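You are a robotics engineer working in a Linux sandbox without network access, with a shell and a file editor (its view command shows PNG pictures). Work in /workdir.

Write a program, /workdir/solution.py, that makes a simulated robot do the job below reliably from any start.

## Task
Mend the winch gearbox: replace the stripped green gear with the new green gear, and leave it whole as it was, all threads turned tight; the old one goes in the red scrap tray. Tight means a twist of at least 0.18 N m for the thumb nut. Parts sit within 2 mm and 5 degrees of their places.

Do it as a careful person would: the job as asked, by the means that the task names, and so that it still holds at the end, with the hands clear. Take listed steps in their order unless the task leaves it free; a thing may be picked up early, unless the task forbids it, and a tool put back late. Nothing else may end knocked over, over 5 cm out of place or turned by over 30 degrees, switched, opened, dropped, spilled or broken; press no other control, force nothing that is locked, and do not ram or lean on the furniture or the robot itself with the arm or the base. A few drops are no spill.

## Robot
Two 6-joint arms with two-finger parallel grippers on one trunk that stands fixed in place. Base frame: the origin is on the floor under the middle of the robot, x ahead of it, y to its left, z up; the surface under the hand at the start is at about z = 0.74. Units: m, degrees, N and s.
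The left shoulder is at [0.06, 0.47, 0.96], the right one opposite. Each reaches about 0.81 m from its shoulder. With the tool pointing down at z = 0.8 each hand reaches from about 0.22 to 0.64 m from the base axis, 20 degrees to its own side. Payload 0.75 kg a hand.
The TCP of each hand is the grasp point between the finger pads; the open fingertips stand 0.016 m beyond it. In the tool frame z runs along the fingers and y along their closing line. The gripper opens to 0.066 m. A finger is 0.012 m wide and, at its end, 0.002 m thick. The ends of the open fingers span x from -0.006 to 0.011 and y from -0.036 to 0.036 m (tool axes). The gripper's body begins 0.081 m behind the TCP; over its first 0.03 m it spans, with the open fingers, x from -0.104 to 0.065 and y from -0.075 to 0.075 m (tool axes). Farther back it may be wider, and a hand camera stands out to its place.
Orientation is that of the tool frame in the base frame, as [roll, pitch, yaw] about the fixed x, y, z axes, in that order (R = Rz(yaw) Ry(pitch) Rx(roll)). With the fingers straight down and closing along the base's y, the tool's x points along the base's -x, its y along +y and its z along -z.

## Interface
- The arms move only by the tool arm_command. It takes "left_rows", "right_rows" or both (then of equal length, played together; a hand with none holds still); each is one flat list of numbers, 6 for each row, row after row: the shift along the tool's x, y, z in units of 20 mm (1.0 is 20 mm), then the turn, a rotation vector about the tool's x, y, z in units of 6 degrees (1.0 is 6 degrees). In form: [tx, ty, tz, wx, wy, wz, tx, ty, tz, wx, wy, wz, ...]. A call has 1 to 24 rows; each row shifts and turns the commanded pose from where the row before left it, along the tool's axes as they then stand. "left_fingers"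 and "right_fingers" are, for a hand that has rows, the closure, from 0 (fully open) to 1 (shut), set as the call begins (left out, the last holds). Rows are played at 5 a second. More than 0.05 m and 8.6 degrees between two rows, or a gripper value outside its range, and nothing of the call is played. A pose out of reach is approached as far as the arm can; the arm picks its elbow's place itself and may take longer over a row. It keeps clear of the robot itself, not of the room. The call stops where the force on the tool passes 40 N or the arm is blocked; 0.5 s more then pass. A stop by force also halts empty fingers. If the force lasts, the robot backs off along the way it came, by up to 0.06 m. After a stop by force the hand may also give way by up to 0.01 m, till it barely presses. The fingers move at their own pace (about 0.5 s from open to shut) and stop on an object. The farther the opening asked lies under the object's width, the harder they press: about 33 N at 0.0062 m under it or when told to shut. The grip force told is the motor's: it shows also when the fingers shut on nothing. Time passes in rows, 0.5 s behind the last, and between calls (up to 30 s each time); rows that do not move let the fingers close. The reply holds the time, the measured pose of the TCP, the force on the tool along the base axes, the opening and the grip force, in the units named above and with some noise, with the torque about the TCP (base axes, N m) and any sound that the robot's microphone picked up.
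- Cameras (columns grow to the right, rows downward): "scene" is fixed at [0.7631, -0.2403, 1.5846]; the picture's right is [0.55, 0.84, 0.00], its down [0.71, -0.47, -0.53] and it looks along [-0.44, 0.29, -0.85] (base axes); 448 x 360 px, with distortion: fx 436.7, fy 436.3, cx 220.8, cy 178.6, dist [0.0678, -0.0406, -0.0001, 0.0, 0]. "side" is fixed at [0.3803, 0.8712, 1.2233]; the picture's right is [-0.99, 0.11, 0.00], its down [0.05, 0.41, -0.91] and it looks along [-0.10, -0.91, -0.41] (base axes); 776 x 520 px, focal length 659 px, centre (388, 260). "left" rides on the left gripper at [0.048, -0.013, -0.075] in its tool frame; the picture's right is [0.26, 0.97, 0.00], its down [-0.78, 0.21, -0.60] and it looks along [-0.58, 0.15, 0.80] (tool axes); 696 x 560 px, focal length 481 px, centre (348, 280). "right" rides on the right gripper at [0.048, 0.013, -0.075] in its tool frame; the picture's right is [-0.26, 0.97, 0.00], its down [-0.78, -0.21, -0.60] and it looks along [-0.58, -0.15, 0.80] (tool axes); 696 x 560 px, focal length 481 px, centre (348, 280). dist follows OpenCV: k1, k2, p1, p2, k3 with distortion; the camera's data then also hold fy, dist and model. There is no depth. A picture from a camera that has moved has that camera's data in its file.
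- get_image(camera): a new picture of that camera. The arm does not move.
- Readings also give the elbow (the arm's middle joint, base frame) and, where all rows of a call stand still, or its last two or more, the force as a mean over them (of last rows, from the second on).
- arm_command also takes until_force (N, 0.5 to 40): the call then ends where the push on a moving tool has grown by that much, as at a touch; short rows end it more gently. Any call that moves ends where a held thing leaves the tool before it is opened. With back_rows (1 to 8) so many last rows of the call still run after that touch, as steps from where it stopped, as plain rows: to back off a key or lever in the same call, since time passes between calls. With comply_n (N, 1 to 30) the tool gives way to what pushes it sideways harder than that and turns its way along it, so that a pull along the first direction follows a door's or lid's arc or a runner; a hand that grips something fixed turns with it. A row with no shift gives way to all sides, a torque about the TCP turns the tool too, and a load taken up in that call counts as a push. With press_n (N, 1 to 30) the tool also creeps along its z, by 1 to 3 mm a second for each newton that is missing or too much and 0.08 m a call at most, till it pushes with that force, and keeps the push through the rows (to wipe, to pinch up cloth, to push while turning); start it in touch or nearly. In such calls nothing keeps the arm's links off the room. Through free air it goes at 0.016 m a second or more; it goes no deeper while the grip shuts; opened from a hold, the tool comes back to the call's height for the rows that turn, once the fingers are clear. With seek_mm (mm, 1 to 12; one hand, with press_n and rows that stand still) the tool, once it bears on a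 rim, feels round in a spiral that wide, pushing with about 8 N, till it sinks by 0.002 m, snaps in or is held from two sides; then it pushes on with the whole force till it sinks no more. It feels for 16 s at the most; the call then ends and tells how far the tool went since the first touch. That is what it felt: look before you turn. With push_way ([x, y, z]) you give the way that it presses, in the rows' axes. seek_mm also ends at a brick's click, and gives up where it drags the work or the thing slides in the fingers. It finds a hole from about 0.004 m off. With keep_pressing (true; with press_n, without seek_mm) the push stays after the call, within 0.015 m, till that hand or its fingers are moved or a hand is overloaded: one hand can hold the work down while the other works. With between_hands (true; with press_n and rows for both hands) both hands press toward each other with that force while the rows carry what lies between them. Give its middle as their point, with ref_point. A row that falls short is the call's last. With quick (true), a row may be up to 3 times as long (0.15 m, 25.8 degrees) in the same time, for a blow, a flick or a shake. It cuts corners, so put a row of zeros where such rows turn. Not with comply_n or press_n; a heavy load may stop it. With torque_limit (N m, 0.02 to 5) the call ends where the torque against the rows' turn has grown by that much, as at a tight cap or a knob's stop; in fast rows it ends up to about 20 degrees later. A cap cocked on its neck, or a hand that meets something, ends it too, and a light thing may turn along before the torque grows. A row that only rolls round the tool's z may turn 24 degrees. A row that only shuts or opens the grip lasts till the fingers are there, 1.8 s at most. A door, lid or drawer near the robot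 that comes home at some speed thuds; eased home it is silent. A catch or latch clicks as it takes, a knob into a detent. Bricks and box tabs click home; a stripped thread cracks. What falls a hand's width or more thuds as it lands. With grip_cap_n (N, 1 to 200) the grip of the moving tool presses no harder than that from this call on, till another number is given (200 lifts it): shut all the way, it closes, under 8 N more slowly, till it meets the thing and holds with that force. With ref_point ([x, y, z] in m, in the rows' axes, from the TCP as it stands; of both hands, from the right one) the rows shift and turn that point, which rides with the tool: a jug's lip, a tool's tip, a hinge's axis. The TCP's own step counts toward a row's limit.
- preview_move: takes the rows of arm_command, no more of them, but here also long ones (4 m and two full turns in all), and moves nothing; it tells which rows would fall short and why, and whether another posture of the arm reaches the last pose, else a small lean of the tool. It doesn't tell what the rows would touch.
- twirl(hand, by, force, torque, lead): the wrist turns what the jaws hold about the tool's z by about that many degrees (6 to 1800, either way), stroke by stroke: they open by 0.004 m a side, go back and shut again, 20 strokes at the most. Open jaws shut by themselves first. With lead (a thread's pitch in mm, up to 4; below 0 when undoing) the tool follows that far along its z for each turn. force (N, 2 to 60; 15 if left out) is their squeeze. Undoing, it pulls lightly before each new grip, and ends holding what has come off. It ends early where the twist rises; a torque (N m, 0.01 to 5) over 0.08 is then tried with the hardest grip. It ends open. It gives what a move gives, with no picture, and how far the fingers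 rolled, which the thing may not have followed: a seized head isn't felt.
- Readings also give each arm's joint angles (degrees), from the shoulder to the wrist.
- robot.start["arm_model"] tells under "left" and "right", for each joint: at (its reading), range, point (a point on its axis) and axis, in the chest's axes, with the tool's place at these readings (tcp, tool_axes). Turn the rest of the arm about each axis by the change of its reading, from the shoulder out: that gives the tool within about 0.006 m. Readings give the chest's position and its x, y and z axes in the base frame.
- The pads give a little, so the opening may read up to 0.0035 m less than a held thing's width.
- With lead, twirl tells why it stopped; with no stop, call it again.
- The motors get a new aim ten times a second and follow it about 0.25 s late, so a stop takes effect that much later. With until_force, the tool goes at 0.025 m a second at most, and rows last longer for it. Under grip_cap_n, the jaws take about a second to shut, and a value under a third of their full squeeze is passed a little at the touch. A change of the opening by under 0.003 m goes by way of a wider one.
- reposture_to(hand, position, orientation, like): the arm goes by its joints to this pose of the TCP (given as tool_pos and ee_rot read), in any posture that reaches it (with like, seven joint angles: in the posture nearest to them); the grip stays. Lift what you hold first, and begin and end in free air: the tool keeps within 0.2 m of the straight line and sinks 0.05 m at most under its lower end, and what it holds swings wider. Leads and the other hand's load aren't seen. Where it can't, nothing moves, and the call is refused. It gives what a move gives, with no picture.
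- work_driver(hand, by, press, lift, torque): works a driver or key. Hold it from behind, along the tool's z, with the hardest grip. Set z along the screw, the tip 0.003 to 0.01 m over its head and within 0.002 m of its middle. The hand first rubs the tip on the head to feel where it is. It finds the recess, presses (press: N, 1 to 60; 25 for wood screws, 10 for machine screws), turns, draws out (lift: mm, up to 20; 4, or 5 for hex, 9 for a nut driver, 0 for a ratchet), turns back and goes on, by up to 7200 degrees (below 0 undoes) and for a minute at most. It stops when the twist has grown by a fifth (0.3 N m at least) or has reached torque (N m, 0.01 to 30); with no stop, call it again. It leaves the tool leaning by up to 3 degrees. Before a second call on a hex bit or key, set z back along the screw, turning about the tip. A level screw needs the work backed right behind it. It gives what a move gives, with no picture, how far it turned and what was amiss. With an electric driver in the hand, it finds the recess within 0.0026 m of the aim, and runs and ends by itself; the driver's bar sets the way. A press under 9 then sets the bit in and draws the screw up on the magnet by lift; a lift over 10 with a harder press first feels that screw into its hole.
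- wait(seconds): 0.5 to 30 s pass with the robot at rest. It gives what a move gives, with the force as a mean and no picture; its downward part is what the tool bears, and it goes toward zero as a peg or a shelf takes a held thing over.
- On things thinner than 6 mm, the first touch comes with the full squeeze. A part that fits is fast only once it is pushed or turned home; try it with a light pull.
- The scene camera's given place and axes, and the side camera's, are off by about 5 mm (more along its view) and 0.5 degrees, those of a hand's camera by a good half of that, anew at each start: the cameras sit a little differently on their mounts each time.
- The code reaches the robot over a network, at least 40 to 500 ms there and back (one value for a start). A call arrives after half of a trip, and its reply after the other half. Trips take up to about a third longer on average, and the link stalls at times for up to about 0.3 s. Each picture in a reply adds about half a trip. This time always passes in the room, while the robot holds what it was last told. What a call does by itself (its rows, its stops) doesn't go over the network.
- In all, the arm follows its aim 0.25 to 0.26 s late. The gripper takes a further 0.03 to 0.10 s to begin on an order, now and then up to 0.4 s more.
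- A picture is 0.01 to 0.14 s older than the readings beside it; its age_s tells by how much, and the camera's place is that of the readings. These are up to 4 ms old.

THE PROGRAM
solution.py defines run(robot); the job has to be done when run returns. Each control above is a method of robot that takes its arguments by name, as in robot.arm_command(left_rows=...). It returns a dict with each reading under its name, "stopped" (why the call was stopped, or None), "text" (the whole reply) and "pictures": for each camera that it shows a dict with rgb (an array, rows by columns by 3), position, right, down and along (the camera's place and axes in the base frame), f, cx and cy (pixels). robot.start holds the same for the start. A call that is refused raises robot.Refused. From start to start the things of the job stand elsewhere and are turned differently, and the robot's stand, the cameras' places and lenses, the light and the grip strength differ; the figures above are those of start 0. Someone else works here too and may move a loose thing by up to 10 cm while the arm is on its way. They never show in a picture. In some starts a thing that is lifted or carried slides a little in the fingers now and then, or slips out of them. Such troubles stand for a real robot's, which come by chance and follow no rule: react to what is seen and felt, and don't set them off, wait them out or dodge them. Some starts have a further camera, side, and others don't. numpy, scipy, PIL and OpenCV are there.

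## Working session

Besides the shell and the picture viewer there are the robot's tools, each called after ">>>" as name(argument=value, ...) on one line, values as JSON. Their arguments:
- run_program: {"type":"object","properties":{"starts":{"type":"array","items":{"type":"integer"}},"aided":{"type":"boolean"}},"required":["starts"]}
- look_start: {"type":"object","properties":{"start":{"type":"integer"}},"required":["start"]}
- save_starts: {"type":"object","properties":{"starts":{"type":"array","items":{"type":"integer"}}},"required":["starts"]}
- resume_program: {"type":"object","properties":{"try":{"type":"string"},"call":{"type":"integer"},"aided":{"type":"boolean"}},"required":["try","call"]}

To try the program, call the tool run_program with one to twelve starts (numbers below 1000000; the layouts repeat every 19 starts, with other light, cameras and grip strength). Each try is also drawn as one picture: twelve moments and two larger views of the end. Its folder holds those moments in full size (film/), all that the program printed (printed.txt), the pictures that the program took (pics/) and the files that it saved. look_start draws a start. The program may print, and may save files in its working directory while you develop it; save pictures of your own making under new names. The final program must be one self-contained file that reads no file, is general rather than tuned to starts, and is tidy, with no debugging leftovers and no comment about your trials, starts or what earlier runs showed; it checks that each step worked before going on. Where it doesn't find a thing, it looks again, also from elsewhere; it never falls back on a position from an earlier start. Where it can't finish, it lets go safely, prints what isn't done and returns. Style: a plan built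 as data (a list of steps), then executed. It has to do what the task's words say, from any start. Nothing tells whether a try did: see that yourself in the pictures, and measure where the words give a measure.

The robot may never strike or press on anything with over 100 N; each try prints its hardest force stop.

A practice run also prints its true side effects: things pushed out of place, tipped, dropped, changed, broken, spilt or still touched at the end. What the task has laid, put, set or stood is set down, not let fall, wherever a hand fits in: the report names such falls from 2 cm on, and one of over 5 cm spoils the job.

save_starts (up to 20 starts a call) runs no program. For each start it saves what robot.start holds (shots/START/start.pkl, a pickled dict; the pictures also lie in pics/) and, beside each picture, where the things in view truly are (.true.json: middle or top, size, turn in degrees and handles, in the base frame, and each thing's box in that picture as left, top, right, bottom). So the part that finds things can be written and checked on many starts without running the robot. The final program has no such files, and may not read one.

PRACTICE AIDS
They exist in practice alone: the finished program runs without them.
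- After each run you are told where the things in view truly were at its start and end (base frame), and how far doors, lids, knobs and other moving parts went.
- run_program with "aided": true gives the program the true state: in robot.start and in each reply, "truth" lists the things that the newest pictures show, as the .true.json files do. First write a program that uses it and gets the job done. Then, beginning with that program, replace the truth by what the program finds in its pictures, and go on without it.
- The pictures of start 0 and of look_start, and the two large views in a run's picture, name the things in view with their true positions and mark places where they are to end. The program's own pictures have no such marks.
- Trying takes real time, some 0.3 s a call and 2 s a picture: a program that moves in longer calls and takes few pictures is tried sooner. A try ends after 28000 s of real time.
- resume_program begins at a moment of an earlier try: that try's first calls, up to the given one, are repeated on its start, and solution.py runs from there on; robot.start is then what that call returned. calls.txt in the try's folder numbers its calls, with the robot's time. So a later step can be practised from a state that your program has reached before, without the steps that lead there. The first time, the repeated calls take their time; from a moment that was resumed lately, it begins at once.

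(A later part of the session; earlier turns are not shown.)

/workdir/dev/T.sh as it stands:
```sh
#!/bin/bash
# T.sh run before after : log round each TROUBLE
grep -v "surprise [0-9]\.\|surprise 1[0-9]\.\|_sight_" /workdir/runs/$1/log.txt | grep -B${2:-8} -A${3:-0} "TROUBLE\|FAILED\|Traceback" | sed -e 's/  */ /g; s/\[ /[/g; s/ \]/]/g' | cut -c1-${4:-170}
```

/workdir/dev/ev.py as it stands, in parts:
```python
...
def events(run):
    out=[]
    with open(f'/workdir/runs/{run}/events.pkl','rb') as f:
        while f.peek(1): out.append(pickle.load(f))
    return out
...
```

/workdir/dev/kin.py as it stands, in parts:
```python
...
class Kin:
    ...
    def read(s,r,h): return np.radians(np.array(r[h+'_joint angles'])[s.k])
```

```bash
cd /workdir; cat > dev/n1.py <<'E'
import sys, pickle, numpy as np, re
from scipy.spatial.transform import Rotation
def load(run):
    ev=[]
    with open('/workdir/runs/%s/events.pkl'%run,'rb') as f:
        while f.peek(1):
            e=pickle.load(f); e[2].pop('pictures',None); ev.append(e)
    return ev
def steps(run):
    return {int(m[2]):int(m[1]) for m in re.finditer(r'CHECKPOINT (\d+) step (\d+)', open('/workdir/runs/%s/log.txt'%run).read())}
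def nut(r, end):
    T=r.get('truth') or []
    c=[t for t in T if t['name']=='gearbox case']
    if not c: return None
    c=c[0]; a=np.radians(c['yaw']); p=np.array(c['centre'][:2])+end*0.1*np.array([np.cos(a),np.sin(a)])
    n=[t for t in T if t['name']=='thumb nut' and np.linalg.norm(np.array(t['centre'][:2])-p)<0.012]
    return n and ((n[0]['yaw']-c['yaw']+180)%360-180, n[0]['centre'][2]*1000, n[0].get('tilt'))
if __name__=='__main__':
    run=sys.argv[1]; step=int(sys.argv[2]); ev=load(run); S=steps(run); end=-1 if step in(3,10) else 1
    lo,hi=S[step],S.get(step+1,len(ev))
    if len(sys.argv)>3: lo,hi=int(sys.argv[3]),int(sys.argv[4])
    for i in range(lo,hi):
        n,a,r=ev[i]
        if n!='arm_command': continue
        h='left' if 'left_rows' in a else 'right'
        R=Rotation.from_euler('xyz',r[h+'_ee_rot'],degrees=True).as_matrix()
        if r[h+'_width']<0.03: print(i, nut(r,end), 'w %.1f'%(1000*r[h+'_width']), 'grip',r[h+'_finger_force'], 'hand yaw %.0f'%np.degrees(np.arctan2(R[1,1],R[0,1])), 'Tz', r[h+'_ft_torque'][2], 'roll %.2f'%(np.array(r[h+'_ft_torque'])@R[:,2]), r[h+'_force'])
E
python dev/n1.py 029_start34 10 436 470 | cut -c1-150; echo; python dev/n1.py 029_start34 10 570 650 | cut -c1-150;  echo; python dev/n1.py 029_start6 10 | tail -22 | cut -c1-150
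```

```text
442 [] w 26.2 grip 33.1 hand yaw 135 Tz -0.15 roll 0.01 [-3.5, 3.6, 3.9]
443 [] w 26.2 grip 32.9 hand yaw 135 Tz -0.18 roll 0.06 [2.3, -1.8, -8.2]
445 (96.0, 866.0, 1) w 26.2 grip 33.0 hand yaw 104 Tz -0.15 roll 0.03 [-11.5, 20.1, -1.8]
447 (96.0, 843.0, 1) w 26.2 grip 33.3 hand yaw 104 Tz 0.11 roll 0.03 [0.6, -2.0, 3.9]
449 (95.0, 841.0, 2) w 26.2 grip 32.5 hand yaw 103 Tz 0.11 roll 0.01 [-4.5, 5.7, 2.4]
450 (96.0, 841.0, 0) w 26.4 grip 33.2 hand yaw 104 Tz 0.03 roll -0.02 [0.5, -0.7, -5.0]
451 (96.0, 841.0, 0) w 26.4 grip 33.0 hand yaw 103 Tz 0.09 roll 0.02 [8.0, -13.9, -4.9]
452 (96.0, 845.0, 1) w 26.4 grip 32.8 hand yaw 103 Tz 0.13 roll -0.00 [14.8, -22.4, -3.3]
453 (95.0, 845.0, 1) w 26.4 grip 33.0 hand yaw 103 Tz 0.0 roll 0.05 [16.0, -22.9, -3.1]
454 (96.0, 839.0, 0) w 26.4 grip 32.4 hand yaw 103 Tz 0.14 roll 0.04 [4.3, -10.2, 10.1]
455 (-23.0, 839.0, 0) w 26.4 grip 32.6 hand yaw -16 Tz 0.1 roll 0.01 [-17.5, 15.6, 4.8]
456 (-24.0, 839.0, 0) w 26.3 grip 32.5 hand yaw -17 Tz 0.11 roll 0.08 [-3.3, 2.2, -12.7]
458 (-23.0, 839.0, 0) w 26.3 grip 33.4 hand yaw -16 Tz -0.18 roll -0.01 [15.1, -13.3, 1.6]
459 (-23.0, 839.0, 0) w 26.3 grip 33.3 hand yaw -16 Tz 0.01 roll -0.04 [7.9, -6.7, 3.1]
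466 (-23.0, 839.0, 0) w 26.6 grip 32.9 hand yaw 103 Tz 0.16 roll -0.04 [14.3, -21.6, -1.2]
467 (-142.0, 838.0, 0) w 26.6 grip 33.5 hand yaw -16 Tz 0.09 roll 0.04 [-17.8, 15.8, 3.1]
468 (-143.0, 838.0, 0) w 26.6 grip 32.5 hand yaw -16 Tz 0.14 roll -0.04 [-11.4, 9.9, 0.9]

570 (1.0, 834.0, 0) w 26.6 grip 33.0 hand yaw -21 Tz 0.15 roll 0.00 [-17.9, 15.4, 2.6]
571 (0.0, 834.0, 0) w 26.6 grip 32.5 hand yaw -21 Tz -0.08 roll 0.03 [0.2, 0.5, 1.2]
582 (-1.0, 834.0, 0) w 26.3 grip 32.8 hand yaw 108 Tz 0.18 roll 0.02 [14.7, -22.6, 0.0]
583 (-130.0, 833.0, 0) w 26.3 grip 32.1 hand yaw -21 Tz 0.08 roll 0.05 [-17.9, 15.7, 4.7]
584 (-131.0, 833.0, 0) w 26.3 grip 33.3 hand yaw -21 Tz -0.1 roll 0.02 [13.3, -10.7, 5.7]
593 (-131.0, 833.0, 0) w 26.8 grip 32.3 hand yaw 108 Tz 0.12 roll 0.10 [12.4, -20.1, -0.4]
594 (100.0, 833.0, 0) w 26.8 grip 33.1 hand yaw -21 Tz 0.11 roll 0.02 [-18.6, 14.8, 3.2]
595 (99.0, 833.0, 0) w 26.8 grip 33.2 hand yaw -22 Tz -0.17 roll -0.06 [13.4, -11.2, 4.3]
604 (99.0, 833.0, 0) w 26.4 grip 33.1 hand yaw 108 Tz 0.22 roll 0.01 [14.4, -24.1, 0.1]
605 (27.0, 832.0, 0) w 26.3 grip 33.4 hand yaw 36 Tz 0.01 roll 0.07 [-10.6, 10.4, 0.9]
606 (14.0, 832.0, 0) w 26.3 grip 32.8 hand yaw 21 Tz 0.16 roll -0.01 [-12.8, 13.0, 3.3]
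607 (4.0, 832.0, 0) w 26.3 grip 33.3 hand yaw 8 Tz 0.42 roll -0.24 [-12.9, 10.7, 3.3]
608 (1.0, 832.0, 0) w 26.3 grip 33.0 hand yaw 4 Tz 0.47 roll -0.28 [-12.4, 10.4, 1.9]
609 (-1.0, 832.0, 0) w 26.4 grip 32.7 hand yaw 1 Tz 0.53 roll -0.34 [-14.6, 12.7, 3.1]
610 (-3.0, 832.0, 0) w 26.4 grip 32.7 hand yaw -2 Tz 0.6 roll -0.37 [-14.7, 12.2, 3.9]
611 (-4.0, 832.0, 0) w 26.6 grip 33.1 hand yaw -6 Tz 0.58 roll -0.32 [-17.3, 14.0, 2.3]
612 (-5.0, 832.0, 0) w 26.6 grip 33.5 hand yaw -9 Tz 0.55 roll -0.31 [-17.7, 13.8, 3.1]
613 (-5.0, 832.0, 0) w 26.8 grip 33.0 hand yaw -11 Tz 0.56 roll -0.31 [-17.5, 14.5, 1.2]
614 (-5.0, 832.0, 0) w 26.8 grip 33.2 hand yaw -11 Tz 0.19 roll -0.07 [-14.5, 12.2, -0.1]
620 (-5.0, 832.0, 0) w 26.4 grip 32.9 hand yaw 108 Tz -0.01 roll 0.05 [-12.1, 19.6, 0.8]
621 (-5.0, 832.0, 0) w 26.3 grip 33.0 hand yaw 95 Tz 0.44 roll -0.20 [12.3, -18.5, -2.7]
622 (-5.0, 832.0, 0) w 26.3 grip 32.7 hand yaw 91 Tz 0.37 roll -0.10 [11.8, -18.2, -1.6]
623 (-6.0, 832.0, 0) w 26.6 grip 32.7 hand yaw 78 Tz 0.45 roll -0.26 [7.2, -13.3, -2.4]
624 (-6.0, 832.0, 0) w 26.6 grip 32.9 hand yaw 74 Tz 0.38 roll -0.17 [10.4, -14.4, -2.4]
625 (-6.0, 832.0, 0) w 26.6 grip 32.9 hand yaw 69 Tz 0.22 roll -0.13 [8.1, -9.6, -4.4]
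626 (-7.0, 832.0, 0) w 27.0 grip 33.0 hand yaw 56 Tz 0.41 roll -0.22 [11.5, -15.8, -2.6]
627 (-7.0, 832.0, 0) w 27.0 grip 33.2 hand yaw 51 Tz 0.29 roll -0.13 [8.5, -11.3, -3.3]
628 (-7.0, 832.0, 0) w 27.0 grip 33.3 hand yaw 38 Tz 0.46 roll -0.23 [-10.7, 9.7, 2.0]
629 (-8.0, 832.0, 0) w 27.1 grip 32.9 hand yaw 34 Tz 0.44 roll -0.21 [-10.9, 8.8, 1.9]
630 (-8.0, 832.0, 0) w 27.2 grip 32.9 hand yaw 30 Tz 0.42 roll -0.19 [-12.6, 9.7, 3.4]
631 (-8.0, 832.0, 0) w 27.1 grip 33.5 hand yaw 26 Tz 0.31 roll -0.10 [-8.2, 5.7, 1.0]
632 (-8.0, 832.0, 0) w 26.9 grip 32.9 hand yaw 12 Tz 0.56 roll -0.28 [-13.3, 10.7, 1.8]
633 (-9.0, 832.0, 0) w 27.0 grip 33.2 hand yaw 8 Tz 0.52 roll -0.31 [-12.2, 8.4, 0.4]
634 (-13.0, 832.0, 0) w 27.0 grip 33.1 hand yaw 4 Tz 0.44 roll -0.22 [-15.2, 12.2, 2.5]
635 (-17.0, 832.0, 0) w 27.0 grip 32.9 hand yaw -0 Tz 0.42 roll -0.19 [-16.7, 12.8, 0.1]
636 (-18.0, 832.0, 0) w 27.0 grip 32.6 hand yaw -4 Tz 0.33 roll -0.20 [-11.1, 8.2, 2.0]
647 (-18.0, 832.0, 0) w 26.8 grip 33.5 hand yaw 108 Tz -0.1 roll -0.05 [-10.2, 16.4, -0.6]
648 (-18.0, 832.0, 0) w 26.4 grip 33.1 hand yaw 95 Tz 0.55 roll -0.32 [11.8, -19.8, -1.6]
649 (-18.0, 832.0, 0) w 26.4 grip 32.7 hand yaw 92 Tz 0.49 roll -0.21 [9.6, -17.2, -0.5]

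342 (54.0, 838.0, 0) w 26.8 grip 31.6 hand yaw -121 Tz -0.04 roll 0.03 [5.8, -7.2, -5.6]
343 (54.0, 838.0, 0) w 26.8 grip 31.7 hand yaw -121 Tz 0.04 roll -0.03 [-1.0, 1.1, 0.0]
351 (54.0, 838.0, 0) w 26.3 grip 31.7 hand yaw -172 Tz -0.02 roll 0.00 [6.6, -7.7, -0.1]
352 (105.0, 837.0, 0) w 26.3 grip 32.3 hand yaw -121 Tz 0.06 roll -0.06 [2.1, -3.6, 0.4]
353 (105.0, 837.0, 0) w 26.3 grip 32.3 hand yaw -121 Tz 0.04 roll -0.06 [7.1, -8.5, 4.2]
357 (105.0, 837.0, 0) w 26.6 grip 32.3 hand yaw -172 Tz -0.08 roll 0.08 [2.5, -2.2, -0.1]
358 (156.0, 836.0, 0) w 26.6 grip 31.8 hand yaw -121 Tz 0.06 roll -0.06 [-1.0, 1.4, 0.7]
359 (156.0, 836.0, 0) w 26.6 grip 31.8 hand yaw -122 Tz 0.0 roll -0.02 [2.0, -2.8, 0.2]
363 (156.0, 836.0, 0) w 26.4 grip 32.0 hand yaw -172 Tz -0.03 roll 0.02 [2.2, -3.4, 1.8]
364 (-153.0, 835.0, 0) w 26.4 grip 32.1 hand yaw -121 Tz 0.04 roll -0.05 [5.4, -5.9, 0.4]
365 (-154.0, 835.0, 0) w 26.4 grip 31.6 hand yaw -121 Tz -0.08 roll 0.07 [1.6, -2.9, -0.2]
369 (-154.0, 835.0, 0) w 26.6 grip 31.8 hand yaw -172 Tz 0.01 roll 0.00 [-6.8, 8.6, -0.1]
370 (-103.0, 834.0, 0) w 26.6 grip 31.9 hand yaw -122 Tz 0.03 roll -0.03 [-5.0, 3.7, -0.1]
371 (-103.0, 834.0, 0) w 26.6 grip 32.0 hand yaw -122 Tz 0.02 roll -0.04 [0.8, -0.4, 0.2]
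375 (-103.0, 834.0, 0) w 26.4 grip 31.9 hand yaw -172 Tz -0.03 roll 0.02 [2.1, -2.8, 0.5]
376 (-52.0, 833.0, 0) w 26.4 grip 31.7 hand yaw -122 Tz 0.07 roll -0.06 [1.5, -1.6, 0.5]
377 (-53.0, 833.0, 0) w 26.4 grip 31.7 hand yaw -122 Tz 0.01 roll -0.02 [5.8, -7.7, 2.6]
382 (-52.0, 833.0, 0) w 26.4 grip 32.2 hand yaw -172 Tz 0.01 roll -0.02 [2.8, -3.8, 6.6]
383 (-67.0, 832.0, 0) w 26.4 grip 32.0 hand yaw 174 Tz -0.01 roll -0.01 [0.1, 1.4, 2.2]
384 (-81.0, 832.0, 0) w 26.4 grip 32.7 hand yaw 160 Tz 0.18 roll -0.19 [-2.4, 2.4, 2.0]
385 (-94.0, 832.0, 0) w 26.4 grip 31.8 hand yaw 146 Tz 0.42 roll -0.43 [-4.1, 3.8, 2.4]
386 (-94.0, 832.0, 0) w 26.4 grip 32.2 hand yaw 146 Tz -0.03 roll 0.02 [2.5, -3.4, -0.2]
```

```bash
cd /workdir; cat > dev/n2.py <<'E'
import sys; sys.path.insert(0,'dev')
from n1 import *
import glob,os
for run in sys.argv[1:]:
    run=os.path.basename(run); ev=load(run); S=steps(run)
    for step in (2,3,10,11):
        if step+1 not in S: continue
        end=-1 if step in(3,10) else 1
        seq=[]
        for i in range(S[step],S[step+1]):
            n,a,r=ev[i]
            if n!='arm_command': continue
            h='left' if 'left_rows' in a else 'right'
            R=Rotation.from_euler('xyz',r[h+'_ee_rot'],degrees=True).as_matrix()
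            u=nut(r,end)
            if u and r[h+'_width']<0.03 and u[1]<840: seq.append((u[0],u[1],r[h+'_ft_torque'][2],np.array(r[h+'_ft_torque'])@R[:,2],r[h+'_finger_force'],np.degrees(np.arccos(-R[2,2]))))
        if step>9: print(run,step,'lean %.0f grip %.0f first'%(seq[0][5],seq[0][4]),[(int(s[0]),int(s[1])) for s in seq[:2]],'last',['%d:%.2f/%.2f'%(s[0],s[2],-s[3]) for s in seq[-7:-1]])
E
python dev/n2.py runs/027_* runs/029_* | sed -e "s/'//g" | cut -c1-200
```

```text
027_start1 10 lean 3 grip 33 first [(-2, 839), (-2, 839)] last [-91:0.25/0.27, -96:0.30/0.32, -98:0.31/0.33, -98:0.25/0.25, -98:0.24/0.26, -99:0.42/0.41]
027_start1 11 lean 2 grip 33 first [(3, 839), (53, 838)] last [-52:0.06/0.06, -52:-0.01/0.00, -52:0.02/0.03, -66:0.04/0.06, -80:0.18/0.18, -87:0.39/0.40]
027_start12 10 lean 4 grip 33 first [(5, 839), (6, 839)] last [-54:0.01/0.00, -68:0.05/0.05, -83:0.15/0.14, -97:0.30/0.30, -101:0.34/0.32, -105:0.43/0.41]
027_start12 11 lean 3 grip 33 first [(-3, 839), (47, 838)] last [-58:-0.07/-0.09, -72:0.14/0.12, -86:0.26/0.25, -90:0.26/0.24, -94:0.27/0.25, -97:0.41/0.39]
027_start15 10 lean 25 grip 31 first [(-91, 839), (-93, 839)] last [170:0.28/0.21, 170:0.36/0.23, 170:0.26/0.09, 169:0.53/0.31, 169:0.20/0.06, 169:0.53/0.40]
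027_start15 11 lean 9 grip 32 first [(-5, 839), (47, 838)] last [-58:0.03/0.05, -57:0.04/0.04, -71:0.05/0.06, -86:0.17/0.15, -97:0.34/0.29, -97:0.42/0.37]
027_start2 10 lean 2 grip 33 first [(55, 838), (55, 838)] last [175:0.05/0.04, 161:0.06/0.06, 146:0.07/0.08, 132:0.23/0.23, 128:0.36/0.36, 125:0.45/0.44]
027_start2 11 lean 2 grip 33 first [(4, 839), (1, 839)] last [-81:0.21/0.22, -86:0.28/0.27, -90:0.35/0.35, -91:0.24/0.23, -92:0.37/0.37, -95:0.48/0.49]
027_start3 10 lean 2 grip 33 first [(-8, 839), (43, 838)] last [-66:-0.07/-0.06, -66:0.07/0.05, -80:0.11/0.13, -94:0.20/0.21, -99:0.30/0.33, -103:0.40/0.42]
027_start3 11 lean 4 grip 33 first [(7, 839), (55, 838)] last [-97:0.01/0.02, -98:0.04/0.02, -98:-0.04/-0.01, -98:0.01/-0.01, -98:0.06/0.04, -101:0.38/0.40]
027_start4 10 lean 32 grip 33 first [(-5, 839), (108, 839)] last [11:0.53/0.29, 10:0.46/0.23, 10:0.43/0.18, 10:0.44/0.21, 10:0.43/0.15, 9:0.47/0.17]
027_start4 11 lean 4 grip 33 first [(8, 839), (61, 838)] last [-42:0.01/0.02, -42:0.00/0.01, -56:0.09/0.09, -70:0.17/0.17, -84:0.32/0.32, -86:0.40/0.40]
029_start10 10 lean 1 grip 33 first [(19, 839), (70, 838)] last [-66:0.23/0.22, -71:0.29/0.28, -73:0.32/0.31, -73:0.32/0.32, -75:0.38/0.37, -78:0.42/0.41]
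029_start10 11 lean 3 grip 33 first [(6, 839), (8, 839)] last [-53:0.07/0.07, -66:0.19/0.18, -76:0.28/0.27, -77:0.30/0.30, -78:0.36/0.36, -81:0.38/0.38]
029_start19 10 lean 3 grip 34 first [(6, 839), (56, 838)] last [-67:0.12/0.13, -81:0.26/0.27, -85:0.26/0.28, -86:0.32/0.31, -86:0.31/0.32, -88:0.42/0.41]
029_start19 11 lean 1 grip 33 first [(-8, 839), (42, 838)] last [-54:-0.03/-0.03, -68:0.00/-0.00, -83:0.12/0.12, -97:0.27/0.27, -101:0.33/0.33, -104:0.40/0.40]
029_start20 10 lean 4 grip 33 first [(-3, 839), (47, 838)] last [-59:0.05/0.04, -73:0.08/0.07, -87:0.16/0.18, -95:0.25/0.24, -96:0.26/0.27, -97:0.40/0.40]
029_start20 11 lean 2 grip 33 first [(7, 839), (56, 838)] last [-46:-0.07/-0.04, -61:0.08/0.11, -75:0.17/0.20, -83:0.34/0.35, -86:0.33/0.34, -89:0.41/0.42]
029_start21 10 lean 1 grip 33 first [(-1, 839), (49, 838)] last [-56:0.02/0.01, -55:0.02/0.01, -70:0.04/0.04, -83:0.12/0.12, -92:0.36/0.36, -95:0.43/0.43]
029_start21 11 lean 3 grip 33 first [(3, 839), (53, 838)] last [-50:-0.01/-0.01, -50:-0.04/-0.03, -64:0.05/0.05, -78:0.17/0.17, -90:0.33/0.32, -93:0.43/0.43]
029_start22 10 lean 3 grip 32 first [(1, 839), (51, 838)] last [-71:0.03/0.04, -84:0.24/0.25, -88:0.29/0.28, -89:0.31/0.32, -91:0.35/0.35, -94:0.44/0.45]
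029_start22 11 lean 3 grip 33 first [(5, 839), (54, 838)] last [-63:0.06/0.06, -77:0.28/0.26, -82:0.23/0.23, -86:0.25/0.24, -86:0.24/0.26, -88:0.38/0.37]
029_start23 10 lean 21 grip 33 first [(133, 839), (134, 839)] last [40:0.54/0.26, 37:0.51/0.21, 35:0.62/0.28, 34:0.58/0.25, 33:0.57/0.30, 33:0.65/0.34]
029_start23 11 lean 3 grip 33 first [(15, 839), (15, 839)] last [-72:0.24/0.26, -77:0.33/0.35, -80:0.36/0.38, -81:0.35/0.36, -81:0.35/0.34, -84:0.48/0.48]
029_start31 10 lean 4 grip 29 first [(3, 839), (54, 838)] last [-85:0.27/0.26, -89:0.33/0.34, -90:0.27/0.28, -90:0.28/0.27, -90:0.36/0.37, -93:0.46/0.48]
029_start31 11 lean 4 grip 29 first [(0, 839), (51, 838)] last [-52:0.06/0.09, -52:0.00/0.02, -66:0.06/0.06, -81:0.10/0.11, -94:0.36/0.38, -97:0.43/0.43]
029_start32 10 lean 3 grip 33 first [(7, 839), (59, 838)] last [-46:0.05/0.04, -47:-0.02/-0.02, -47:-0.02/-0.00, -61:0.08/0.10, -76:0.13/0.16, -89:0.42/0.42]
029_start32 11 lean 0 grip 33 first [(0, 839), (53, 838)] last [-55:0.04/0.05, -55:0.02/0.03, -54:0.00/-0.01, -69:0.07/0.08, -83:0.14/0.15, -95:0.45/0.45]
029_start6 10 lean 4 grip 31 first [(3, 839), (55, 838)] last [-52:0.07/0.06, -53:0.01/0.02, -52:0.01/0.02, -67:-0.01/0.01, -81:0.18/0.19, -94:0.42/0.43]
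029_start6 11 lean 1 grip 32 first [(-2, 839), (50, 838)] last [-83:0.18/0.18, -95:0.29/0.30, -95:0.24/0.23, -96:0.31/0.30, -97:0.35/0.35, -100:0.46/0.45]
029_start8 10 lean 2 grip 34 first [(-10, 839), (42, 838)] last [-61:-0.10/-0.09, -61:0.00/0.02, -76:0.03/0.04, -90:0.17/0.19, -103:0.36/0.35, -107:0.44/0.44]
029_start8 11 lean 2 grip 33 first [(10, 839), (60, 838)] last [-46:0.06/0.05, -60:0.08/0.07, -74:0.24/0.24, -79:0.29/0.29, -83:0.32/0.32, -87:0.41/0.41]
```

```bash
cd /workdir; dev/T.sh 029_start10 12 0 210; python dev/n1.py 029_start10 11 | head -60 | cut -c1-140
```

```text
 truth gearbox 462 52 786 y-84 t0; green g 464 34 800 y-170 t0; blue dr 468 -2 804 y105 t0; bridge 463 52 822 y-84 t0; thumb n 374 232 747 y122 t0; thumb n 361 -364 746 y97 t0; strippe 363 -193 761 y-166 t0
CHECKPOINT 326 step 10 screw on the motor-end nut clock 580 cpu 45
n179_measure_motor-end_nut call 328 score 0.60 n 93 [2.41 0.15 -5.12] [0.95 0.92 -0.01]
n180_measure_motor-end_nut call 328 score 0.59 n 93 [-0.04 -0.05 -0.32] [0. -0.02 -0.]
n181_measure_motor-end_nut call 328 score 0.33 n 94 [1.95 -0.02 -3.21] [0.77 2.79 -0.29]
n182_measure_motor-end_nut call 328 score 0.58 n 93 [0.06 -0.02 -0.1] [0.02 -0.08 0.]
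n183_measure_motor-end_nut call 328 score 0.59 n 93 [0.51 -0.18 -0.77] [0.03 -0.06 0.]
n184_measure_motor-end_nut call 328 score 0.58 n 93 [0.07 -0.05 -0.29] [0. -0.02 -0.]
take motor-end nut left lean 0 roll 7 [371.8 233.61 740.01] tilt 0
n185_measure_motor-end_nut call 330 score 0.54 n 91 [0.5 -0.85 0.35] [0.13 0.48 -0.]
n186_measure_motor-end_nut call 330 score 0.54 n 91 [0.13 -0.04 -0.09] [0.01 0.07 0.]
 shut 0.0 F [-5.5 4.1 1.8]
TROUBLE screw on the motor-end nut the fingers missed the motor-end nut | call 337
--
n225_measure_drum-end_nut call 424 score 0.44 n 70 [-0.6 0.06 -0.44] [-0.1 -1.64 -0.06]
 in hand [0.39 -0.12 21.84] [-1.46 -1.13 -57.27] open 26.7 rel [-1.73 -0.09 32.37] tilt [1.38 -3.71] yaw -93.1
n227_measure_drum-end_nut call 426 score 0.49 n 69 [0.45 0.07 0.6] [0.24 -0.94 -0.01]
 in hand [0.95 -0.04 21.24] [-2.42 -1.23 -57.23] open 26.7 rel [1.81 0.22 9.31] tilt [1.58 -3.09] yaw -93.2
 aimed True rel [-0.24 1.2 10.21] tilt [1.73 -3.63] yaw -92.9
 touched rel [-1.46 4.1 7.98] tilt [2.04 -4.17] yaw -92.9 F [4.2 3.1 8.5]
 turned -310 rise 6.02 T [-0.3 0.25 0.11] roll T -0.10 F [11.9 7.6 9.3]
 lifted 15.6 F [1.2 0.4 -5.1]
n228_box_rise_right call 435 score 0.57 n 205 [-0.74 -1.48 -0.37] [0.09 0.39 -0.56]
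n229_measure_drum-end_nut call 435 score 0.08 n 68 [1.11 0.4 -0.31] [0.07 -0.1 0.]
n230_measure_drum-end_nut call 435 score 0.29 n 68 [9.8 -7.32 -1.16] [-3.93 2.56 -0.13]
 in hand [1.54 0.19 19.33] [6.88 1.06 -56.87] open 26.6 rel [6.28 9.19 20.52] tilt [-3.08 2.93] yaw -0.1
TROUBLE screw on the drum-end nut the drum-end nut does not catch its thread | call 435
--
n244_measure_drum-end_nut call 461 score 0.44 n 69 [0.08 -0.01 0.27] [0.25 -0.2 0.]
 in hand [-0.32 0.14 20.78] [-0.43 -0.29 -57.29] open 26.5 rel [-2.1 1.95 33.91] tilt [1.9 -2.45] yaw -92.0
n246_measure_drum-end_nut call 463 score 0.49 n 71 [-0.79 -0.03 -0.83] [-1.06 -1.03 -0.05]
 in hand [-1.02 0.06 21.59] [-1.03 -1.64 -57.26] open 26.5 rel [-0.6 0.11 8.14] tilt [0.01 -2.24] yaw -92.5
 aimed True rel [0.11 0.29 12.15] tilt [1.45 -1.51] yaw -92.6
 touched rel [-0.59 1.05 8.3] tilt [1.83 -1.73] yaw -92.7 F [-3.6 -4.6 7.4]
 turned -310 rise 6.02 T [-0.19 0.2 0.06] roll T -0.05 F [3. 0.3 6.8]
 lifted 10.1 F [6.2 5.5 -5.2]
n247_box_rise_right call 471 score 0.55 n 223 [-1.55 -0.97 -0.36] [0.21 0.4 -0.61]
n248_measure_drum-end_nut call 471 score 0.10 n 63 [0.1 -2.42 1.27] [-0.37 0.22 0.]
n249_measure_drum-end_nut call 471 score 0.45 n 71 [7.65 -7.28 -3.28] [-5.87 1.86 -0.04]
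 in hand [-3.64 -0.1 23.01] [8.96 -1.1 -56.58] open 26.5 rel [7.43 7.81 12.87] tilt [-4.8 1.83] yaw -0.1
TROUBLE screw on the drum-end nut the drum-end nut does not catch its thread | call 471
--
take drum-end nut right lean 0 roll -4 [366.88 -361.6 739.46] tilt 0
n259_measure_drum-end_nut call 488 score 0.56 n 91 [2.79 1.13 -1.35] [-0.33 0.42 0.]
n260_measure_drum-end_nut call 488 score 0.55 n 91 [0.74 0.08 -1.61] [-0.09 0.13 -0.]
 shut 26.5 F [-5.7 -1.7 1.5]
 lifted 34.6 F [0. -0.1 -7.1]
n261_measure_drum-end_nut call 493 score 0.46 n 69 [0.69 0.11 0.26] [-0.08 0.46 0.01]
 in hand [-0.31 0.04 19.84] [-0.44 -0.09 -57.29] open 26.5 rel [299.56 -146.2 -52.44] tilt [-0.2 1.05] yaw 81.8
n263_measure_drum-end_nut call 496 score 0.45 n 69 [0.01 -0.04 0.09] [-0.51 -0.17 -0.02]
 in hand [-0.31 0.14 19.75] [-0.42 -0.62 -57.29] open 26.5 rel [-1.4 0.38 32.95] tilt [1.34 -2.23] yaw -91.7
n265_measure_drum-end_nut call 498 score 0.46 n 69 [0.1 -0.02 0.1] [-0.34 -0.18 -0.01]
 in hand [-0.22 0.23 19.65] [-0.47 -1. -57.29] open 26.5 rel [0.75 -1.36 10.18] tilt [0.57 -1.65] yaw -92.1
 call 499 arm_command {} -> stopped in row 2 (right hand): the force on the tool passed its limit at 40 N (the readings are from after the stop); the commanded pose is now the measured one ['clock: 870.3', 'sto
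TROUBLE screw on the drum-end nut the right hand was stopped | call 499
n267_measure_drum-end_nut call 504 score 0.48 n 69 [-0.21 0.18 -0.62] [-0.77 -0.95 -0.02]
 in hand [-0.28 0.12 20.26] [-1.08 -2.06 -57.25] open 26.5 rel [1.78 3.82 11.09] tilt [-0.28 -1.85] yaw -91.1
 aimed True rel [0.28 0.71 11.77] tilt [0.24 -0.59] yaw -91.7
 touched rel [-0.19 2.16 8.13] tilt [0.59 -1.11] yaw -91.7 F [6.4 6.7 11.8]
 turned -310 rise 6.02 T [-0.14 0.24 0.05] roll T -0.04 F [8.7 6.5 11.8]
 lifted 11.7 F [16.4 16.5 -1.1]
n268_box_rise_right call 511 score 0.53 n 210 [-1.48 -1.67 0.43] [0.57 -0.3 -0.28]
n269_measure_drum-end_nut call 511 score 0.11 n 71 [-0.49 -0.37 0.18] [-0.04 0.19 0.01]
n270_measure_drum-end_nut call 511 score 0.39 n 72 [7.23 -6.1 0.46] [-2.49 2.81 0.01]
 in hand [-2.29 -0.72 21.76] [5.07 0.56 -57.07] open 26.5 rel [6. 7.27 18.2] tilt [-1.31 2.23] yaw -0.0
TROUBLE screw on the drum-end nut the drum-end nut does not catch its thread | call 511
419 [] w 26.7 grip 32.3 hand yaw 103 Tz -0.01 roll 0.01 [-4.0, -1.4, 1.7]
420 [] w 26.7 grip 33.0 hand yaw 103 Tz -0.03 roll 0.03 [1.8, -0.9, -8.0]
422 [] w 26.7 grip 33.1 hand yaw -141 Tz -0.02 roll 0.01 [-8.0, -5.4, -0.4]
423 (5.0, 864.0, 3) w 26.7 grip 32.7 hand yaw -70 Tz 0.03 roll -0.03 [-3.6, -3.2, 1.3]
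425 (5.0, 840.0, 3) w 26.7 grip 33.0 hand yaw -70 Tz 0.03 roll -0.01 [-2.0, -2.0, 2.2]
427 (6.0, 839.0, 0) w 26.7 grip 32.6 hand yaw -70 Tz 0.09 roll -0.07 [9.4, 9.6, 7.9]
428 (6.0, 840.0, 0) w 26.7 grip 33.0 hand yaw -70 Tz -0.01 roll 0.00 [1.3, 0.7, -4.8]
429 (6.0, 841.0, 0) w 26.7 grip 33.1 hand yaw -70 Tz 0.03 roll -0.02 [1.8, 2.7, -4.4]
430 (6.0, 841.0, 0) w 26.7 grip 33.5 hand yaw -70 Tz -0.03 roll 0.02 [-0.2, -0.8, -3.5]
431 (7.0, 841.0, 0) w 26.7 grip 32.6 hand yaw -70 Tz 0.04 roll -0.02 [8.7, 8.6, -2.5]
432 (8.0, 839.0, 4) w 26.7 grip 32.9 hand yaw -70 Tz -0.01 roll 0.02 [4.2, 3.1, 8.5]
433 [] w 26.6 grip 33.4 hand yaw -20 Tz 0.11 roll -0.09 [11.9, 7.6, 9.3]
434 (61.0, 851.0, 4) w 26.6 grip 33.1 hand yaw -20 Tz -0.05 roll 0.04 [1.2, 0.4, -5.1]
437 (61.0, 852.0, 5) w 26.6 grip 33.0 hand yaw -20 Tz -0.01 roll -0.00 [2.0, 2.7, -4.7]
438 [] w 26.6 grip 32.3 hand yaw -20 Tz 0.03 roll -0.02 [19.3, 19.2, -0.7]
439 [] w 26.6 grip 32.5 hand yaw 90 Tz -0.05 roll 0.06 [8.9, 3.8, -2.6]
440 [] w 26.6 grip 32.9 hand yaw 106 Tz 0.04 roll -0.02 [1.3, -1.0, 4.0]
442 [] w 26.6 grip 32.5 hand yaw 105 Tz -0.03 roll 0.03 [1.7, -0.6, 3.9]
443 [] w 26.6 grip 33.0 hand yaw 106 Tz -0.04 roll 0.05 [-3.8, -2.0, 14.3]
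444 [] w 26.6 grip 32.6 hand yaw 106 Tz -0.03 roll 0.02 [-3.5, -1.2, -0.3]
456 [] w 26.5 grip 32.9 hand yaw 103 Tz -0.03 roll 0.03 [-3.9, -0.7, 4.4]
457 [] w 26.5 grip 32.7 hand yaw 103 Tz -0.02 roll 0.01 [0.9, 0.1, -7.3]
459 [] w 26.5 grip 33.0 hand yaw -142 Tz -0.03 roll 0.02 [-7.7, -7.4, 0.0]
460 (13.0, 864.0, 3) w 26.5 grip 33.0 hand yaw -69 Tz -0.02 roll 0.01 [-14.6, -14.1, -1.8]
462 (13.0, 839.0, 0) w 26.5 grip 33.2 hand yaw -70 Tz 0.03 roll -0.04 [-13.9, -14.4, 0.2]
464 (13.0, 839.0, 0) w 26.5 grip 32.9 hand yaw -70 Tz -0.03 roll 0.02 [4.8, 3.8, -4.1]
465 (14.0, 841.0, 2) w 26.5 grip 33.1 hand yaw -70 Tz 0.03 roll -0.01 [18.1, 18.4, -2.5]
466 (14.0, 842.0, 1) w 26.5 grip 33.0 hand yaw -70 Tz -0.02 roll 0.04 [3.4, 4.6, -3.3]
467 (14.0, 843.0, 2) w 26.5 grip 33.2 hand yaw -70 Tz -0.03 roll 0.01 [1.6, 0.2, -4.3]
468 (13.0, 839.0, 2) w 26.5 grip 32.6 hand yaw -70 Tz 0.0 roll 0.02 [-3.6, -4.6, 7.4]
469 [] w 26.5 grip 33.3 hand yaw -20 Tz 0.06 roll -0.04 [3.0, 0.3, 6.8]
470 [] w 26.5 grip 32.9 hand yaw -20 Tz 0.0 roll -0.02 [6.2, 5.5, -5.2]
473 [] w 26.5 grip 32.6 hand yaw -20 Tz -0.03 roll 0.01 [6.7, 5.9, -4.7]
474 [] w 26.5 grip 33.1 hand yaw -20 Tz 0.01 roll 0.00 [18.9, 17.9, -0.3]
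475 [] w 26.5 grip 32.9 hand yaw 93 Tz -0.04 roll 0.04 [9.8, 4.3, -1.6]
476 [] w 26.5 grip 32.5 hand yaw 106 Tz 0.0 roll -0.00 [0.6, 1.0, 3.1]
478 [] w 26.5 grip 32.8 hand yaw 106 Tz 0.03 roll -0.02 [0.8, 0.5, 4.2]
479 [] w 26.5 grip 33.0 hand yaw 106 Tz 0.07 roll -0.07 [0.5, 0.8, 3.8]
480 [] w 26.5 grip 33.5 hand yaw 106 Tz -0.04 roll 0.04 [-3.0, -0.9, 0.1]
491 [] w 26.5 grip 31.9 hand yaw 103 Tz -0.05 roll 0.05 [-5.7, -1.7, 1.5]
492 [] w 26.5 grip 32.4 hand yaw 103 Tz -0.03 roll 0.02 [0.0, -0.1, -7.1]
494 [] w 26.5 grip 32.9 hand yaw -141 Tz -0.03 roll 0.02 [-8.5, -5.8, 0.0]
495 (16.0, 864.0, 3) w 26.5 grip 33.2 hand yaw -70 Tz 0.0 roll -0.01 [-14.4, -14.8, -2.1]
497 (16.0, 841.0, 2) w 26.5 grip 33.4 hand yaw -70 Tz 0.04 roll -0.03 [-0.7, -0.1, 3.6]
499 (13.0, 839.0, 0) w 26.5 grip 32.8 hand yaw -70 Tz 0.01 roll -0.02 [-1.4, -3.2, -1.4]
501 (13.0, 839.0, 0) w 26.5 grip 32.4 hand yaw -70 Tz -0.02 roll 0.02 [-1.1, -1.5, -0.9]
502 (13.0, 857.0, 0) w 26.5 grip 33.6 hand yaw -70 Tz -0.04 roll 0.03 [1.0, 1.4, -5.6]
503 (14.0, 842.0, 1) w 26.5 grip 33.4 hand yaw -70 Tz -0.01 roll 0.02 [-5.9, -5.6, 2.7]
505 (13.0, 839.0, 0) w 26.5 grip 33.2 hand yaw -70 Tz 0.05 roll -0.05 [-7.5, -8.8, 0.7]
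506 (14.0, 839.0, 0) w 26.5 grip 32.9 hand yaw -70 Tz 0.02 roll -0.02 [10.7, 11.3, -4.2]
507 (14.0, 843.0, 1) w 26.5 grip 33.3 hand yaw -70 Tz -0.05 roll 0.04 [-1.3, -1.1, -4.9]
508 (14.0, 839.0, 1) w 26.5 grip 32.7 hand yaw -70 Tz 0.03 roll -0.00 [6.4, 6.7, 11.8]
509 (64.0, 839.0, 1) w 26.5 grip 33.3 hand yaw -20 Tz 0.05 roll -0.03 [8.7, 6.5, 11.8]
510 [] w 26.5 grip 32.8 hand yaw -20 Tz 0.01 roll -0.01 [16.4, 16.5, -1.1]
513 [] w 26.5 grip 33.1 hand yaw -20 Tz 0.0 roll 0.00 [14.5, 13.4, -2.1]
514 [] w 26.5 grip 32.5 hand yaw -20 Tz 0.01 roll -0.03 [-11.4, -10.8, -1.8]
515 [] w 26.5 grip 33.0 hand yaw 86 Tz -0.08 roll 0.08 [9.7, 3.3, -2.4]
516 [] w 26.5 grip 33.0 hand yaw 106 Tz 0.05 roll -0.03 [1.3, 1.0, 3.7]
518 [] w 26.5 grip 32.8 hand yaw 106 Tz 0.07 roll -0.06 [1.3, -0.3, 4.0]
519 [] w 26.5 grip 32.5 hand yaw 106 Tz 0.04 roll -0.03 [0.6, -0.3, 4.5]
```

```bash
cd /workdir; cat > dev/n3.py <<'E'
import sys,re,os
for run in sys.argv[1:]:
    L=open(run+'/log.txt').read().split('\n'); step=0
    for i,l in enumerate(L):
        m=re.match(r'CHECKPOINT (\d+) step (\d+)',l)
        if m: step=int(m[2])
        if step>9 and 'touched' in l:
            nxt='\n'.join(L[i:i+8]); v=[float(x) for x in re.findall(r'-?\d+\.?\d*',l)]
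            a=[float(x) for x in re.findall(r'-?\d+\.?\d*',L[i-1])]
            res='FAIL' if 'not catch' in nxt else 'slid' if 'slid' in nxt else 'ok'
            print(res, 'off %.1f'%((v[0]**2+v[1]**2)**.5), 'z %.1f'%v[2], 'tilt %.1f'%((v[3]**2+v[4]**2)**.5), 'Fz %.0f'%v[-1], '| aimed off %.1f z %.1f'%((a[0]**2+a[1]**2)**.5,a[2]), os.path.basename(run), step)
E
python dev/n3.py runs/027_* runs/028_* runs/029_* | sort -k3 -n; dev/T.sh 029_start23 14 0 200 | cut -c1-200
```

```text
ok off 0.1 z 6.9 tilt 0.3 Fz 9 | aimed off 0.4 z 10.8 029_start32 11
ok off 0.1 z 7.6 tilt 0.8 Fz 13 | aimed off 0.6 z 9.2 029_start21 11
ok off 0.2 z 5.3 tilt 0.4 Fz 9 | aimed off 0.4 z 11.9 028_start5 10
ok off 0.2 z 6.8 tilt 0.2 Fz 12 | aimed off 0.5 z 11.3 029_start20 11
ok off 0.2 z 8.0 tilt 0.9 Fz 11 | aimed off 0.5 z 11.1 029_start32 10
ok off 0.3 z 5.6 tilt 0.3 Fz 9 | aimed off 0.3 z 10.7 029_start6 11
ok off 0.3 z 6.6 tilt 0.4 Fz 10 | aimed off 0.4 z 10.8 029_start6 10
ok off 0.3 z 6.8 tilt 1.1 Fz 11 | aimed off 0.7 z 9.6 029_start21 10
ok off 0.3 z 7.0 tilt 0.4 Fz 11 | aimed off 0.8 z 10.5 029_start22 10
ok off 0.3 z 7.0 tilt 0.5 Fz 12 | aimed off 0.6 z 12.4 027_start1 10
ok off 0.4 z 6.2 tilt 0.5 Fz 10 | aimed off 0.3 z 10.7 029_start20 10
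ok off 0.4 z 6.3 tilt 0.6 Fz 10 | aimed off 0.8 z 9.7 028_start18 11
ok off 0.4 z 6.5 tilt 0.8 Fz 14 | aimed off 0.8 z 12.9 029_start31 11
ok off 0.4 z 6.6 tilt 0.4 Fz 12 | aimed off 0.4 z 8.7 029_start19 10
ok off 0.4 z 6.6 tilt 1.1 Fz 12 | aimed off 0.6 z 10.7 029_start23 10
ok off 0.5 z 4.0 tilt 0.3 Fz 5 | aimed off 0.4 z 11.3 028_start18 10
ok off 0.5 z 4.0 tilt 0.5 Fz 4 | aimed off 0.2 z 9.5 028_start26 10
ok off 0.5 z 4.5 tilt 0.2 Fz 6 | aimed off 0.6 z 11.7 029_start23 11
ok off 0.5 z 4.7 tilt 0.5 Fz 8 | aimed off 0.5 z 10.3 028_start26 11
ok off 0.5 z 5.9 tilt 0.6 Fz 9 | aimed off 0.1 z 11.3 027_start15 11
ok off 0.5 z 6.4 tilt 0.6 Fz 11 | aimed off 0.4 z 8.9 027_start4 10
ok off 0.5 z 6.8 tilt 0.1 Fz 13 | aimed off 0.3 z 11.7 029_start22 11
ok off 0.5 z 6.8 tilt 1.0 Fz 13 | aimed off 0.7 z 11.3 028_start28 11
ok off 0.5 z 7.0 tilt 0.3 Fz 11 | aimed off 0.6 z 10.1 028_start6 10
ok off 0.5 z 7.4 tilt 0.6 Fz 13 | aimed off 0.3 z 11.7 028_start11 11
ok off 0.5 z 7.6 tilt 0.7 Fz 11 | aimed off 0.6 z 8.5 028_start16 10
ok off 0.6 z 6.1 tilt 0.8 Fz 10 | aimed off 0.4 z 10.7 028_start14 10
ok off 0.6 z 7.0 tilt 1.0 Fz 11 | aimed off 0.7 z 9.2 028_start13 11
ok off 0.6 z 7.3 tilt 0.5 Fz 11 | aimed off 0.3 z 10.8 029_start10 10
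ok off 0.6 z 7.5 tilt 0.6 Fz 8 | aimed off 0.2 z 9.6 027_start3 10
ok off 0.6 z 8.6 tilt 0.9 Fz 12 | aimed off 0.8 z 11.1 027_start3 11
ok off 0.7 z 4.8 tilt 1.1 Fz 9 | aimed off 0.7 z 9.9 028_start14 11
ok off 0.7 z 5.4 tilt 0.4 Fz 4 | aimed off 0.1 z 11.7 028_start13 10
ok off 0.7 z 6.0 tilt 1.0 Fz 11 | aimed off 0.5 z 12.6 027_start2 11
ok off 0.7 z 7.2 tilt 0.6 Fz 12 | aimed off 0.7 z 9.7 029_start31 10
ok off 0.7 z 7.3 tilt 1.2 Fz 12 | aimed off 0.7 z 12.2 028_start17 11
ok off 0.7 z 7.4 tilt 0.6 Fz 13 | aimed off 0.5 z 8.9 028_start11 10
ok off 0.8 z 5.1 tilt 1.3 Fz 9 | aimed off 0.7 z 9.6 027_start2 10
ok off 0.8 z 6.9 tilt 0.9 Fz 11 | aimed off 0.3 z 10.7 028_start17 10
ok off 0.8 z 7.1 tilt 0.5 Fz 12 | aimed off 0.4 z 13.1 028_start16 11
ok off 0.8 z 7.4 tilt 1.6 Fz 10 | aimed off 0.7 z 11.8 027_start4 11
FAIL off 0.9 z 4.5 tilt 0.7 Fz 6 | aimed off 0.3 z 8.8 028_start28 10
ok off 0.9 z 4.9 tilt 0.8 Fz 8 | aimed off 0.5 z 11.0 027_start1 11
ok off 0.9 z 5.8 tilt 1.2 Fz 12 | aimed off 0.7 z 11.3 027_start12 11
ok off 0.9 z 6.5 tilt 1.3 Fz 8 | aimed off 0.5 z 9.7 027_start12 10
slid off 0.9 z 7.4 tilt 1.3 Fz 13 | aimed off 0.5 z 9.5 029_start23 11
FAIL off 1.0 z 4.5 tilt 0.2 Fz 7 | aimed off 0.7 z 11.2 028_start16 10
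ok off 1.0 z 5.8 tilt 1.5 Fz 10 | aimed off 0.6 z 10.7 029_start8 10
ok off 1.0 z 7.7 tilt 2.3 Fz 13 | aimed off 0.5 z 10.0 029_start10 11
ok off 1.1 z 6.5 tilt 0.5 Fz 5 | aimed off 0.7 z 8.8 029_start19 11
FAIL off 1.2 z 8.3 tilt 2.5 Fz 7 | aimed off 0.3 z 12.2 029_start10 11
ok off 1.2 z 7.8 tilt 0.9 Fz 18 | aimed off 0.6 z 14.0 029_start8 11
FAIL off 1.4 z 6.8 tilt 1.4 Fz 8 | aimed off 0.8 z 12.6 027_start4 10
ok off 1.4 z 3.4 tilt 1.0 Fz 9 | aimed off 0.4 z 8.8 028_start28 10
ok off 1.5 z 6.0 tilt 0.4 Fz 10 | aimed off 0.7 z 10.4 027_start15 10
ok off 1.6 z 3.6 tilt 0.4 Fz 6 | aimed off 0.3 z 10.1 028_start5 11
ok off 1.7 z 6.0 tilt 0.4 Fz 10 | aimed off 0.4 z 12.5 029_start34 10
FAIL off 2.2 z 7.4 tilt 1.0 Fz 11 | aimed off 0.6 z 13.2 028_start13 11
FAIL off 2.2 z 8.1 tilt 1.3 Fz 12 | aimed off 0.8 z 11.8 029_start10 11
FAIL off 4.4 z 8.0 tilt 4.6 Fz 8 | aimed off 1.2 z 10.2 029_start10 11
 in hand [17.1 -0.35 35.91] [-33.88 0.26 -46.21] open 12.2 rel [-0.98 -1.24 31.17] tilt [0.14 0.3] yaw 120.6
 aimed True rel [0.04 0.19 46.56] tilt [-0.24 -0.39] yaw 120.1
 touched rel [0.31 -0.09 39.95] tilt [-0.33 -0.48] yaw 119.9 F [-2.2 1.3 4.6]
 call 367 arm_command {'press_n': 5, 'push_way': [0.6249018907529532, 0.12877879081379334, 0.7700088635645248], 'ref_point': [0.017095391590298277, -0.0003497081485690501, 0.035912542362505406], 'seek
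 sought rel [0.46 -0.22 13.7] tilt [-1.12 -0.61] yaw 119.7 F [-15. 17. -0.6]
n154_measure_new_gear call 368 score 0.36 n 225 [0.01 1.29 0.28] [3.4 -0.48 -0.28]
 in hand [18.6 0.55 34.4] [-36.27 -1.31 -44.33] open 11.9 rel [-1.67 -0.1 13.78] tilt [2.34 -0.64] yaw 119.1
 sunk rel [-1.49 -0.74 2.46] tilt [1.92 -0.16] yaw 119.5
 pressed rel [-0.47 0.44 -0.19] tilt [1.63 -0.39] yaw 119.7 F [-15.7 18.7 10.2]
n156_measure_new_gear call 371 score 0.40 n 196 [0.2 -0.22 -0.64] [-0.68 0.75 -0.89]
 in hand [18.69 0.4 35.15] [-35.97 -0.39 -44.59] open 12.2 rel [0.4 0.62 -0.77] tilt [0.88 0.24] yaw 118.5
 released [-1.82 0.47 -4.03]
n158_measure_new_gear call 376 score 0.00 n 0 [-0. 0. 0.] [-0. 0. -0.]
 mounted False rel [0.4 0.62 -0.77] tilt [0.88 0.24] yaw 118.5
TROUBLE fit the new gear the new gear is not down on its seat | call 376
--
 turned -120 rise 4.60 T [0.06 -0.08 0.14] roll T -0.10 F [-12.9 8.7 -0.5]
 released [4.23 3.76 2.85]
n240_measure_motor-end_nut call 537 score 0.39 n 93 [0.08 -0.36 -0.49] [0.04 0.02 -0.]
 rise 4.60 seen -0.49 miss [6.93 -2.85 4.1]
 shut 26.3 F [15.3 -19.7 0.1]
 turned -120 rise 4.18 T [0.01 -0.14 0.15] roll T -0.08 F [-14.2 10.2 1.8]
 released [3.21 4.51 -0.57]
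n242_measure_motor-end_nut call 546 score 0.41 n 93 [0.06 -0.34 -0.07] [0.09 -0.21 0.]
 rise 4.18 seen -0.07 miss [8.13 -0.48 2.41]
 shut 26.6 F [-0.6 1.9 0.2]
 turned -120 rise 3.77 T [0.03 -0.21 0.14] roll T -0.04 F [-15.4 10.2 0.1]
 released [5.32 5.42 -2.05]
n244_measure_motor-end_nut call 555 score 0.44 n 93 [0.11 -0.57 -0.49] [0.07 -0.06 -0.]
 rise 3.77 seen -0.49 miss [5.89 -1.58 1.43]
TROUBLE screw on the motor-end nut the fingers do not get round the motor-end nut | call 560
--
 turned -120 rise 3.35 T [-0.03 -0.36 0.14] roll T 0.03 F [-17.6 13.7 3.1]
 released [4.71 3.88 5.59]
n249_measure_motor-end_nut call 575 score 0.41 n 93 [0.03 -0.48 0.2] [0.06 -0.02 -0.]
 rise 3.35 seen +0.20 miss [9.38 -1.04 2.85]
 shut 26.3 F [14.7 -21.2 -0.2]
 turned -120 rise 2.93 T [-0.07 -0.25 0.12] roll T 0.01 F [-15.6 12.8 2.6]
 released [5.13 4.37 -0.54]
n251_measure_motor-end_nut call 586 score 0.42 n 93 [0.1 -0.4 -0.35] [0.13 -0.05 0.]
 rise 2.93 seen -0.35 miss [6.45 -2.13 1.99]
 shut 26.6 F [-0.1 -0.7 -0.2]
 turned -120 rise 2.52 T [0.05 -0.31 0.16] roll T -0.02 F [-15.3 10.5 0.3]
 released [4.19 5.47 -1.17]
n253_measure_motor-end_nut call 597 score 0.39 n 93 [0.09 -0.41 -0.16] [0.12 -0.04 -0.]
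 rise 2.52 seen -0.16 miss [7.27 -2.49 0.17]
TROUBLE screw on the motor-end nut the fingers do not get round the motor-end nut | call 602
--
n273_measure_drum-end_nut call 671 score 0.52 n 94 [-0.02 0.02 0.] [-0.02 -0. -0.]
take drum-end nut right lean 0 roll 1 [446.56 -582.83 740.3] tilt 0
n274_measure_drum-end_nut call 673 score 0.46 n 91 [1.4 0.07 -0.41] [0.17 0.21 -0.]
n275_measure_drum-end_nut call 673 score 0.46 n 91 [0.13 -0.08 -0.29] [0.04 0.04 -0.]
 shut 26.6 F [-2.8 0.2 3.1]
 lifted 33.1 F [1.6 -0.1 -6.7]
n276_measure_drum-end_nut call 679 score 0.41 n 69 [0.73 -0.49 0.79] [-0.34 0.54 0.]
 in hand [1.67 -0.1 19.44] [-0.88 0.37 -57.29] open 26.6 rel [398.29 19.98 -52.11] tilt [-0.11 0.45] yaw 95.8
n278_measure_drum-end_nut call 682 score 0.43 n 67 [0.28 0.02 0.22] [-1.01 1.32 -0.01]
 in hand [1.78 0.01 19.22] [0.59 -0.39 -57.29] open 26.6 rel [-1.41 -2.44 35.35] tilt [-1.33 1.39] yaw -59.6
n280_measure_drum-end_nut call 684 score 0.47 n 67 [0.48 -0.02 0.75] [1.07 -0.33 0.01]
 in hand [2.31 0. 18.47] [0.08 0.6 -57.29] open 26.6 rel [-0.87 0.29 12.84] tilt [1.1 -0.12] yaw -59.5
 aimed True rel [-0.34 0.36 9.51] tilt [1.24 -0.18] yaw -59.6
 touched rel [-0.45 0.74 7.38] tilt [1.25 -0.18] yaw -59.6 F [-0.8 -0.8 13.]
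TROUBLE screw on the drum-end nut the drum-end nut has slid in the fingers | call 688
```

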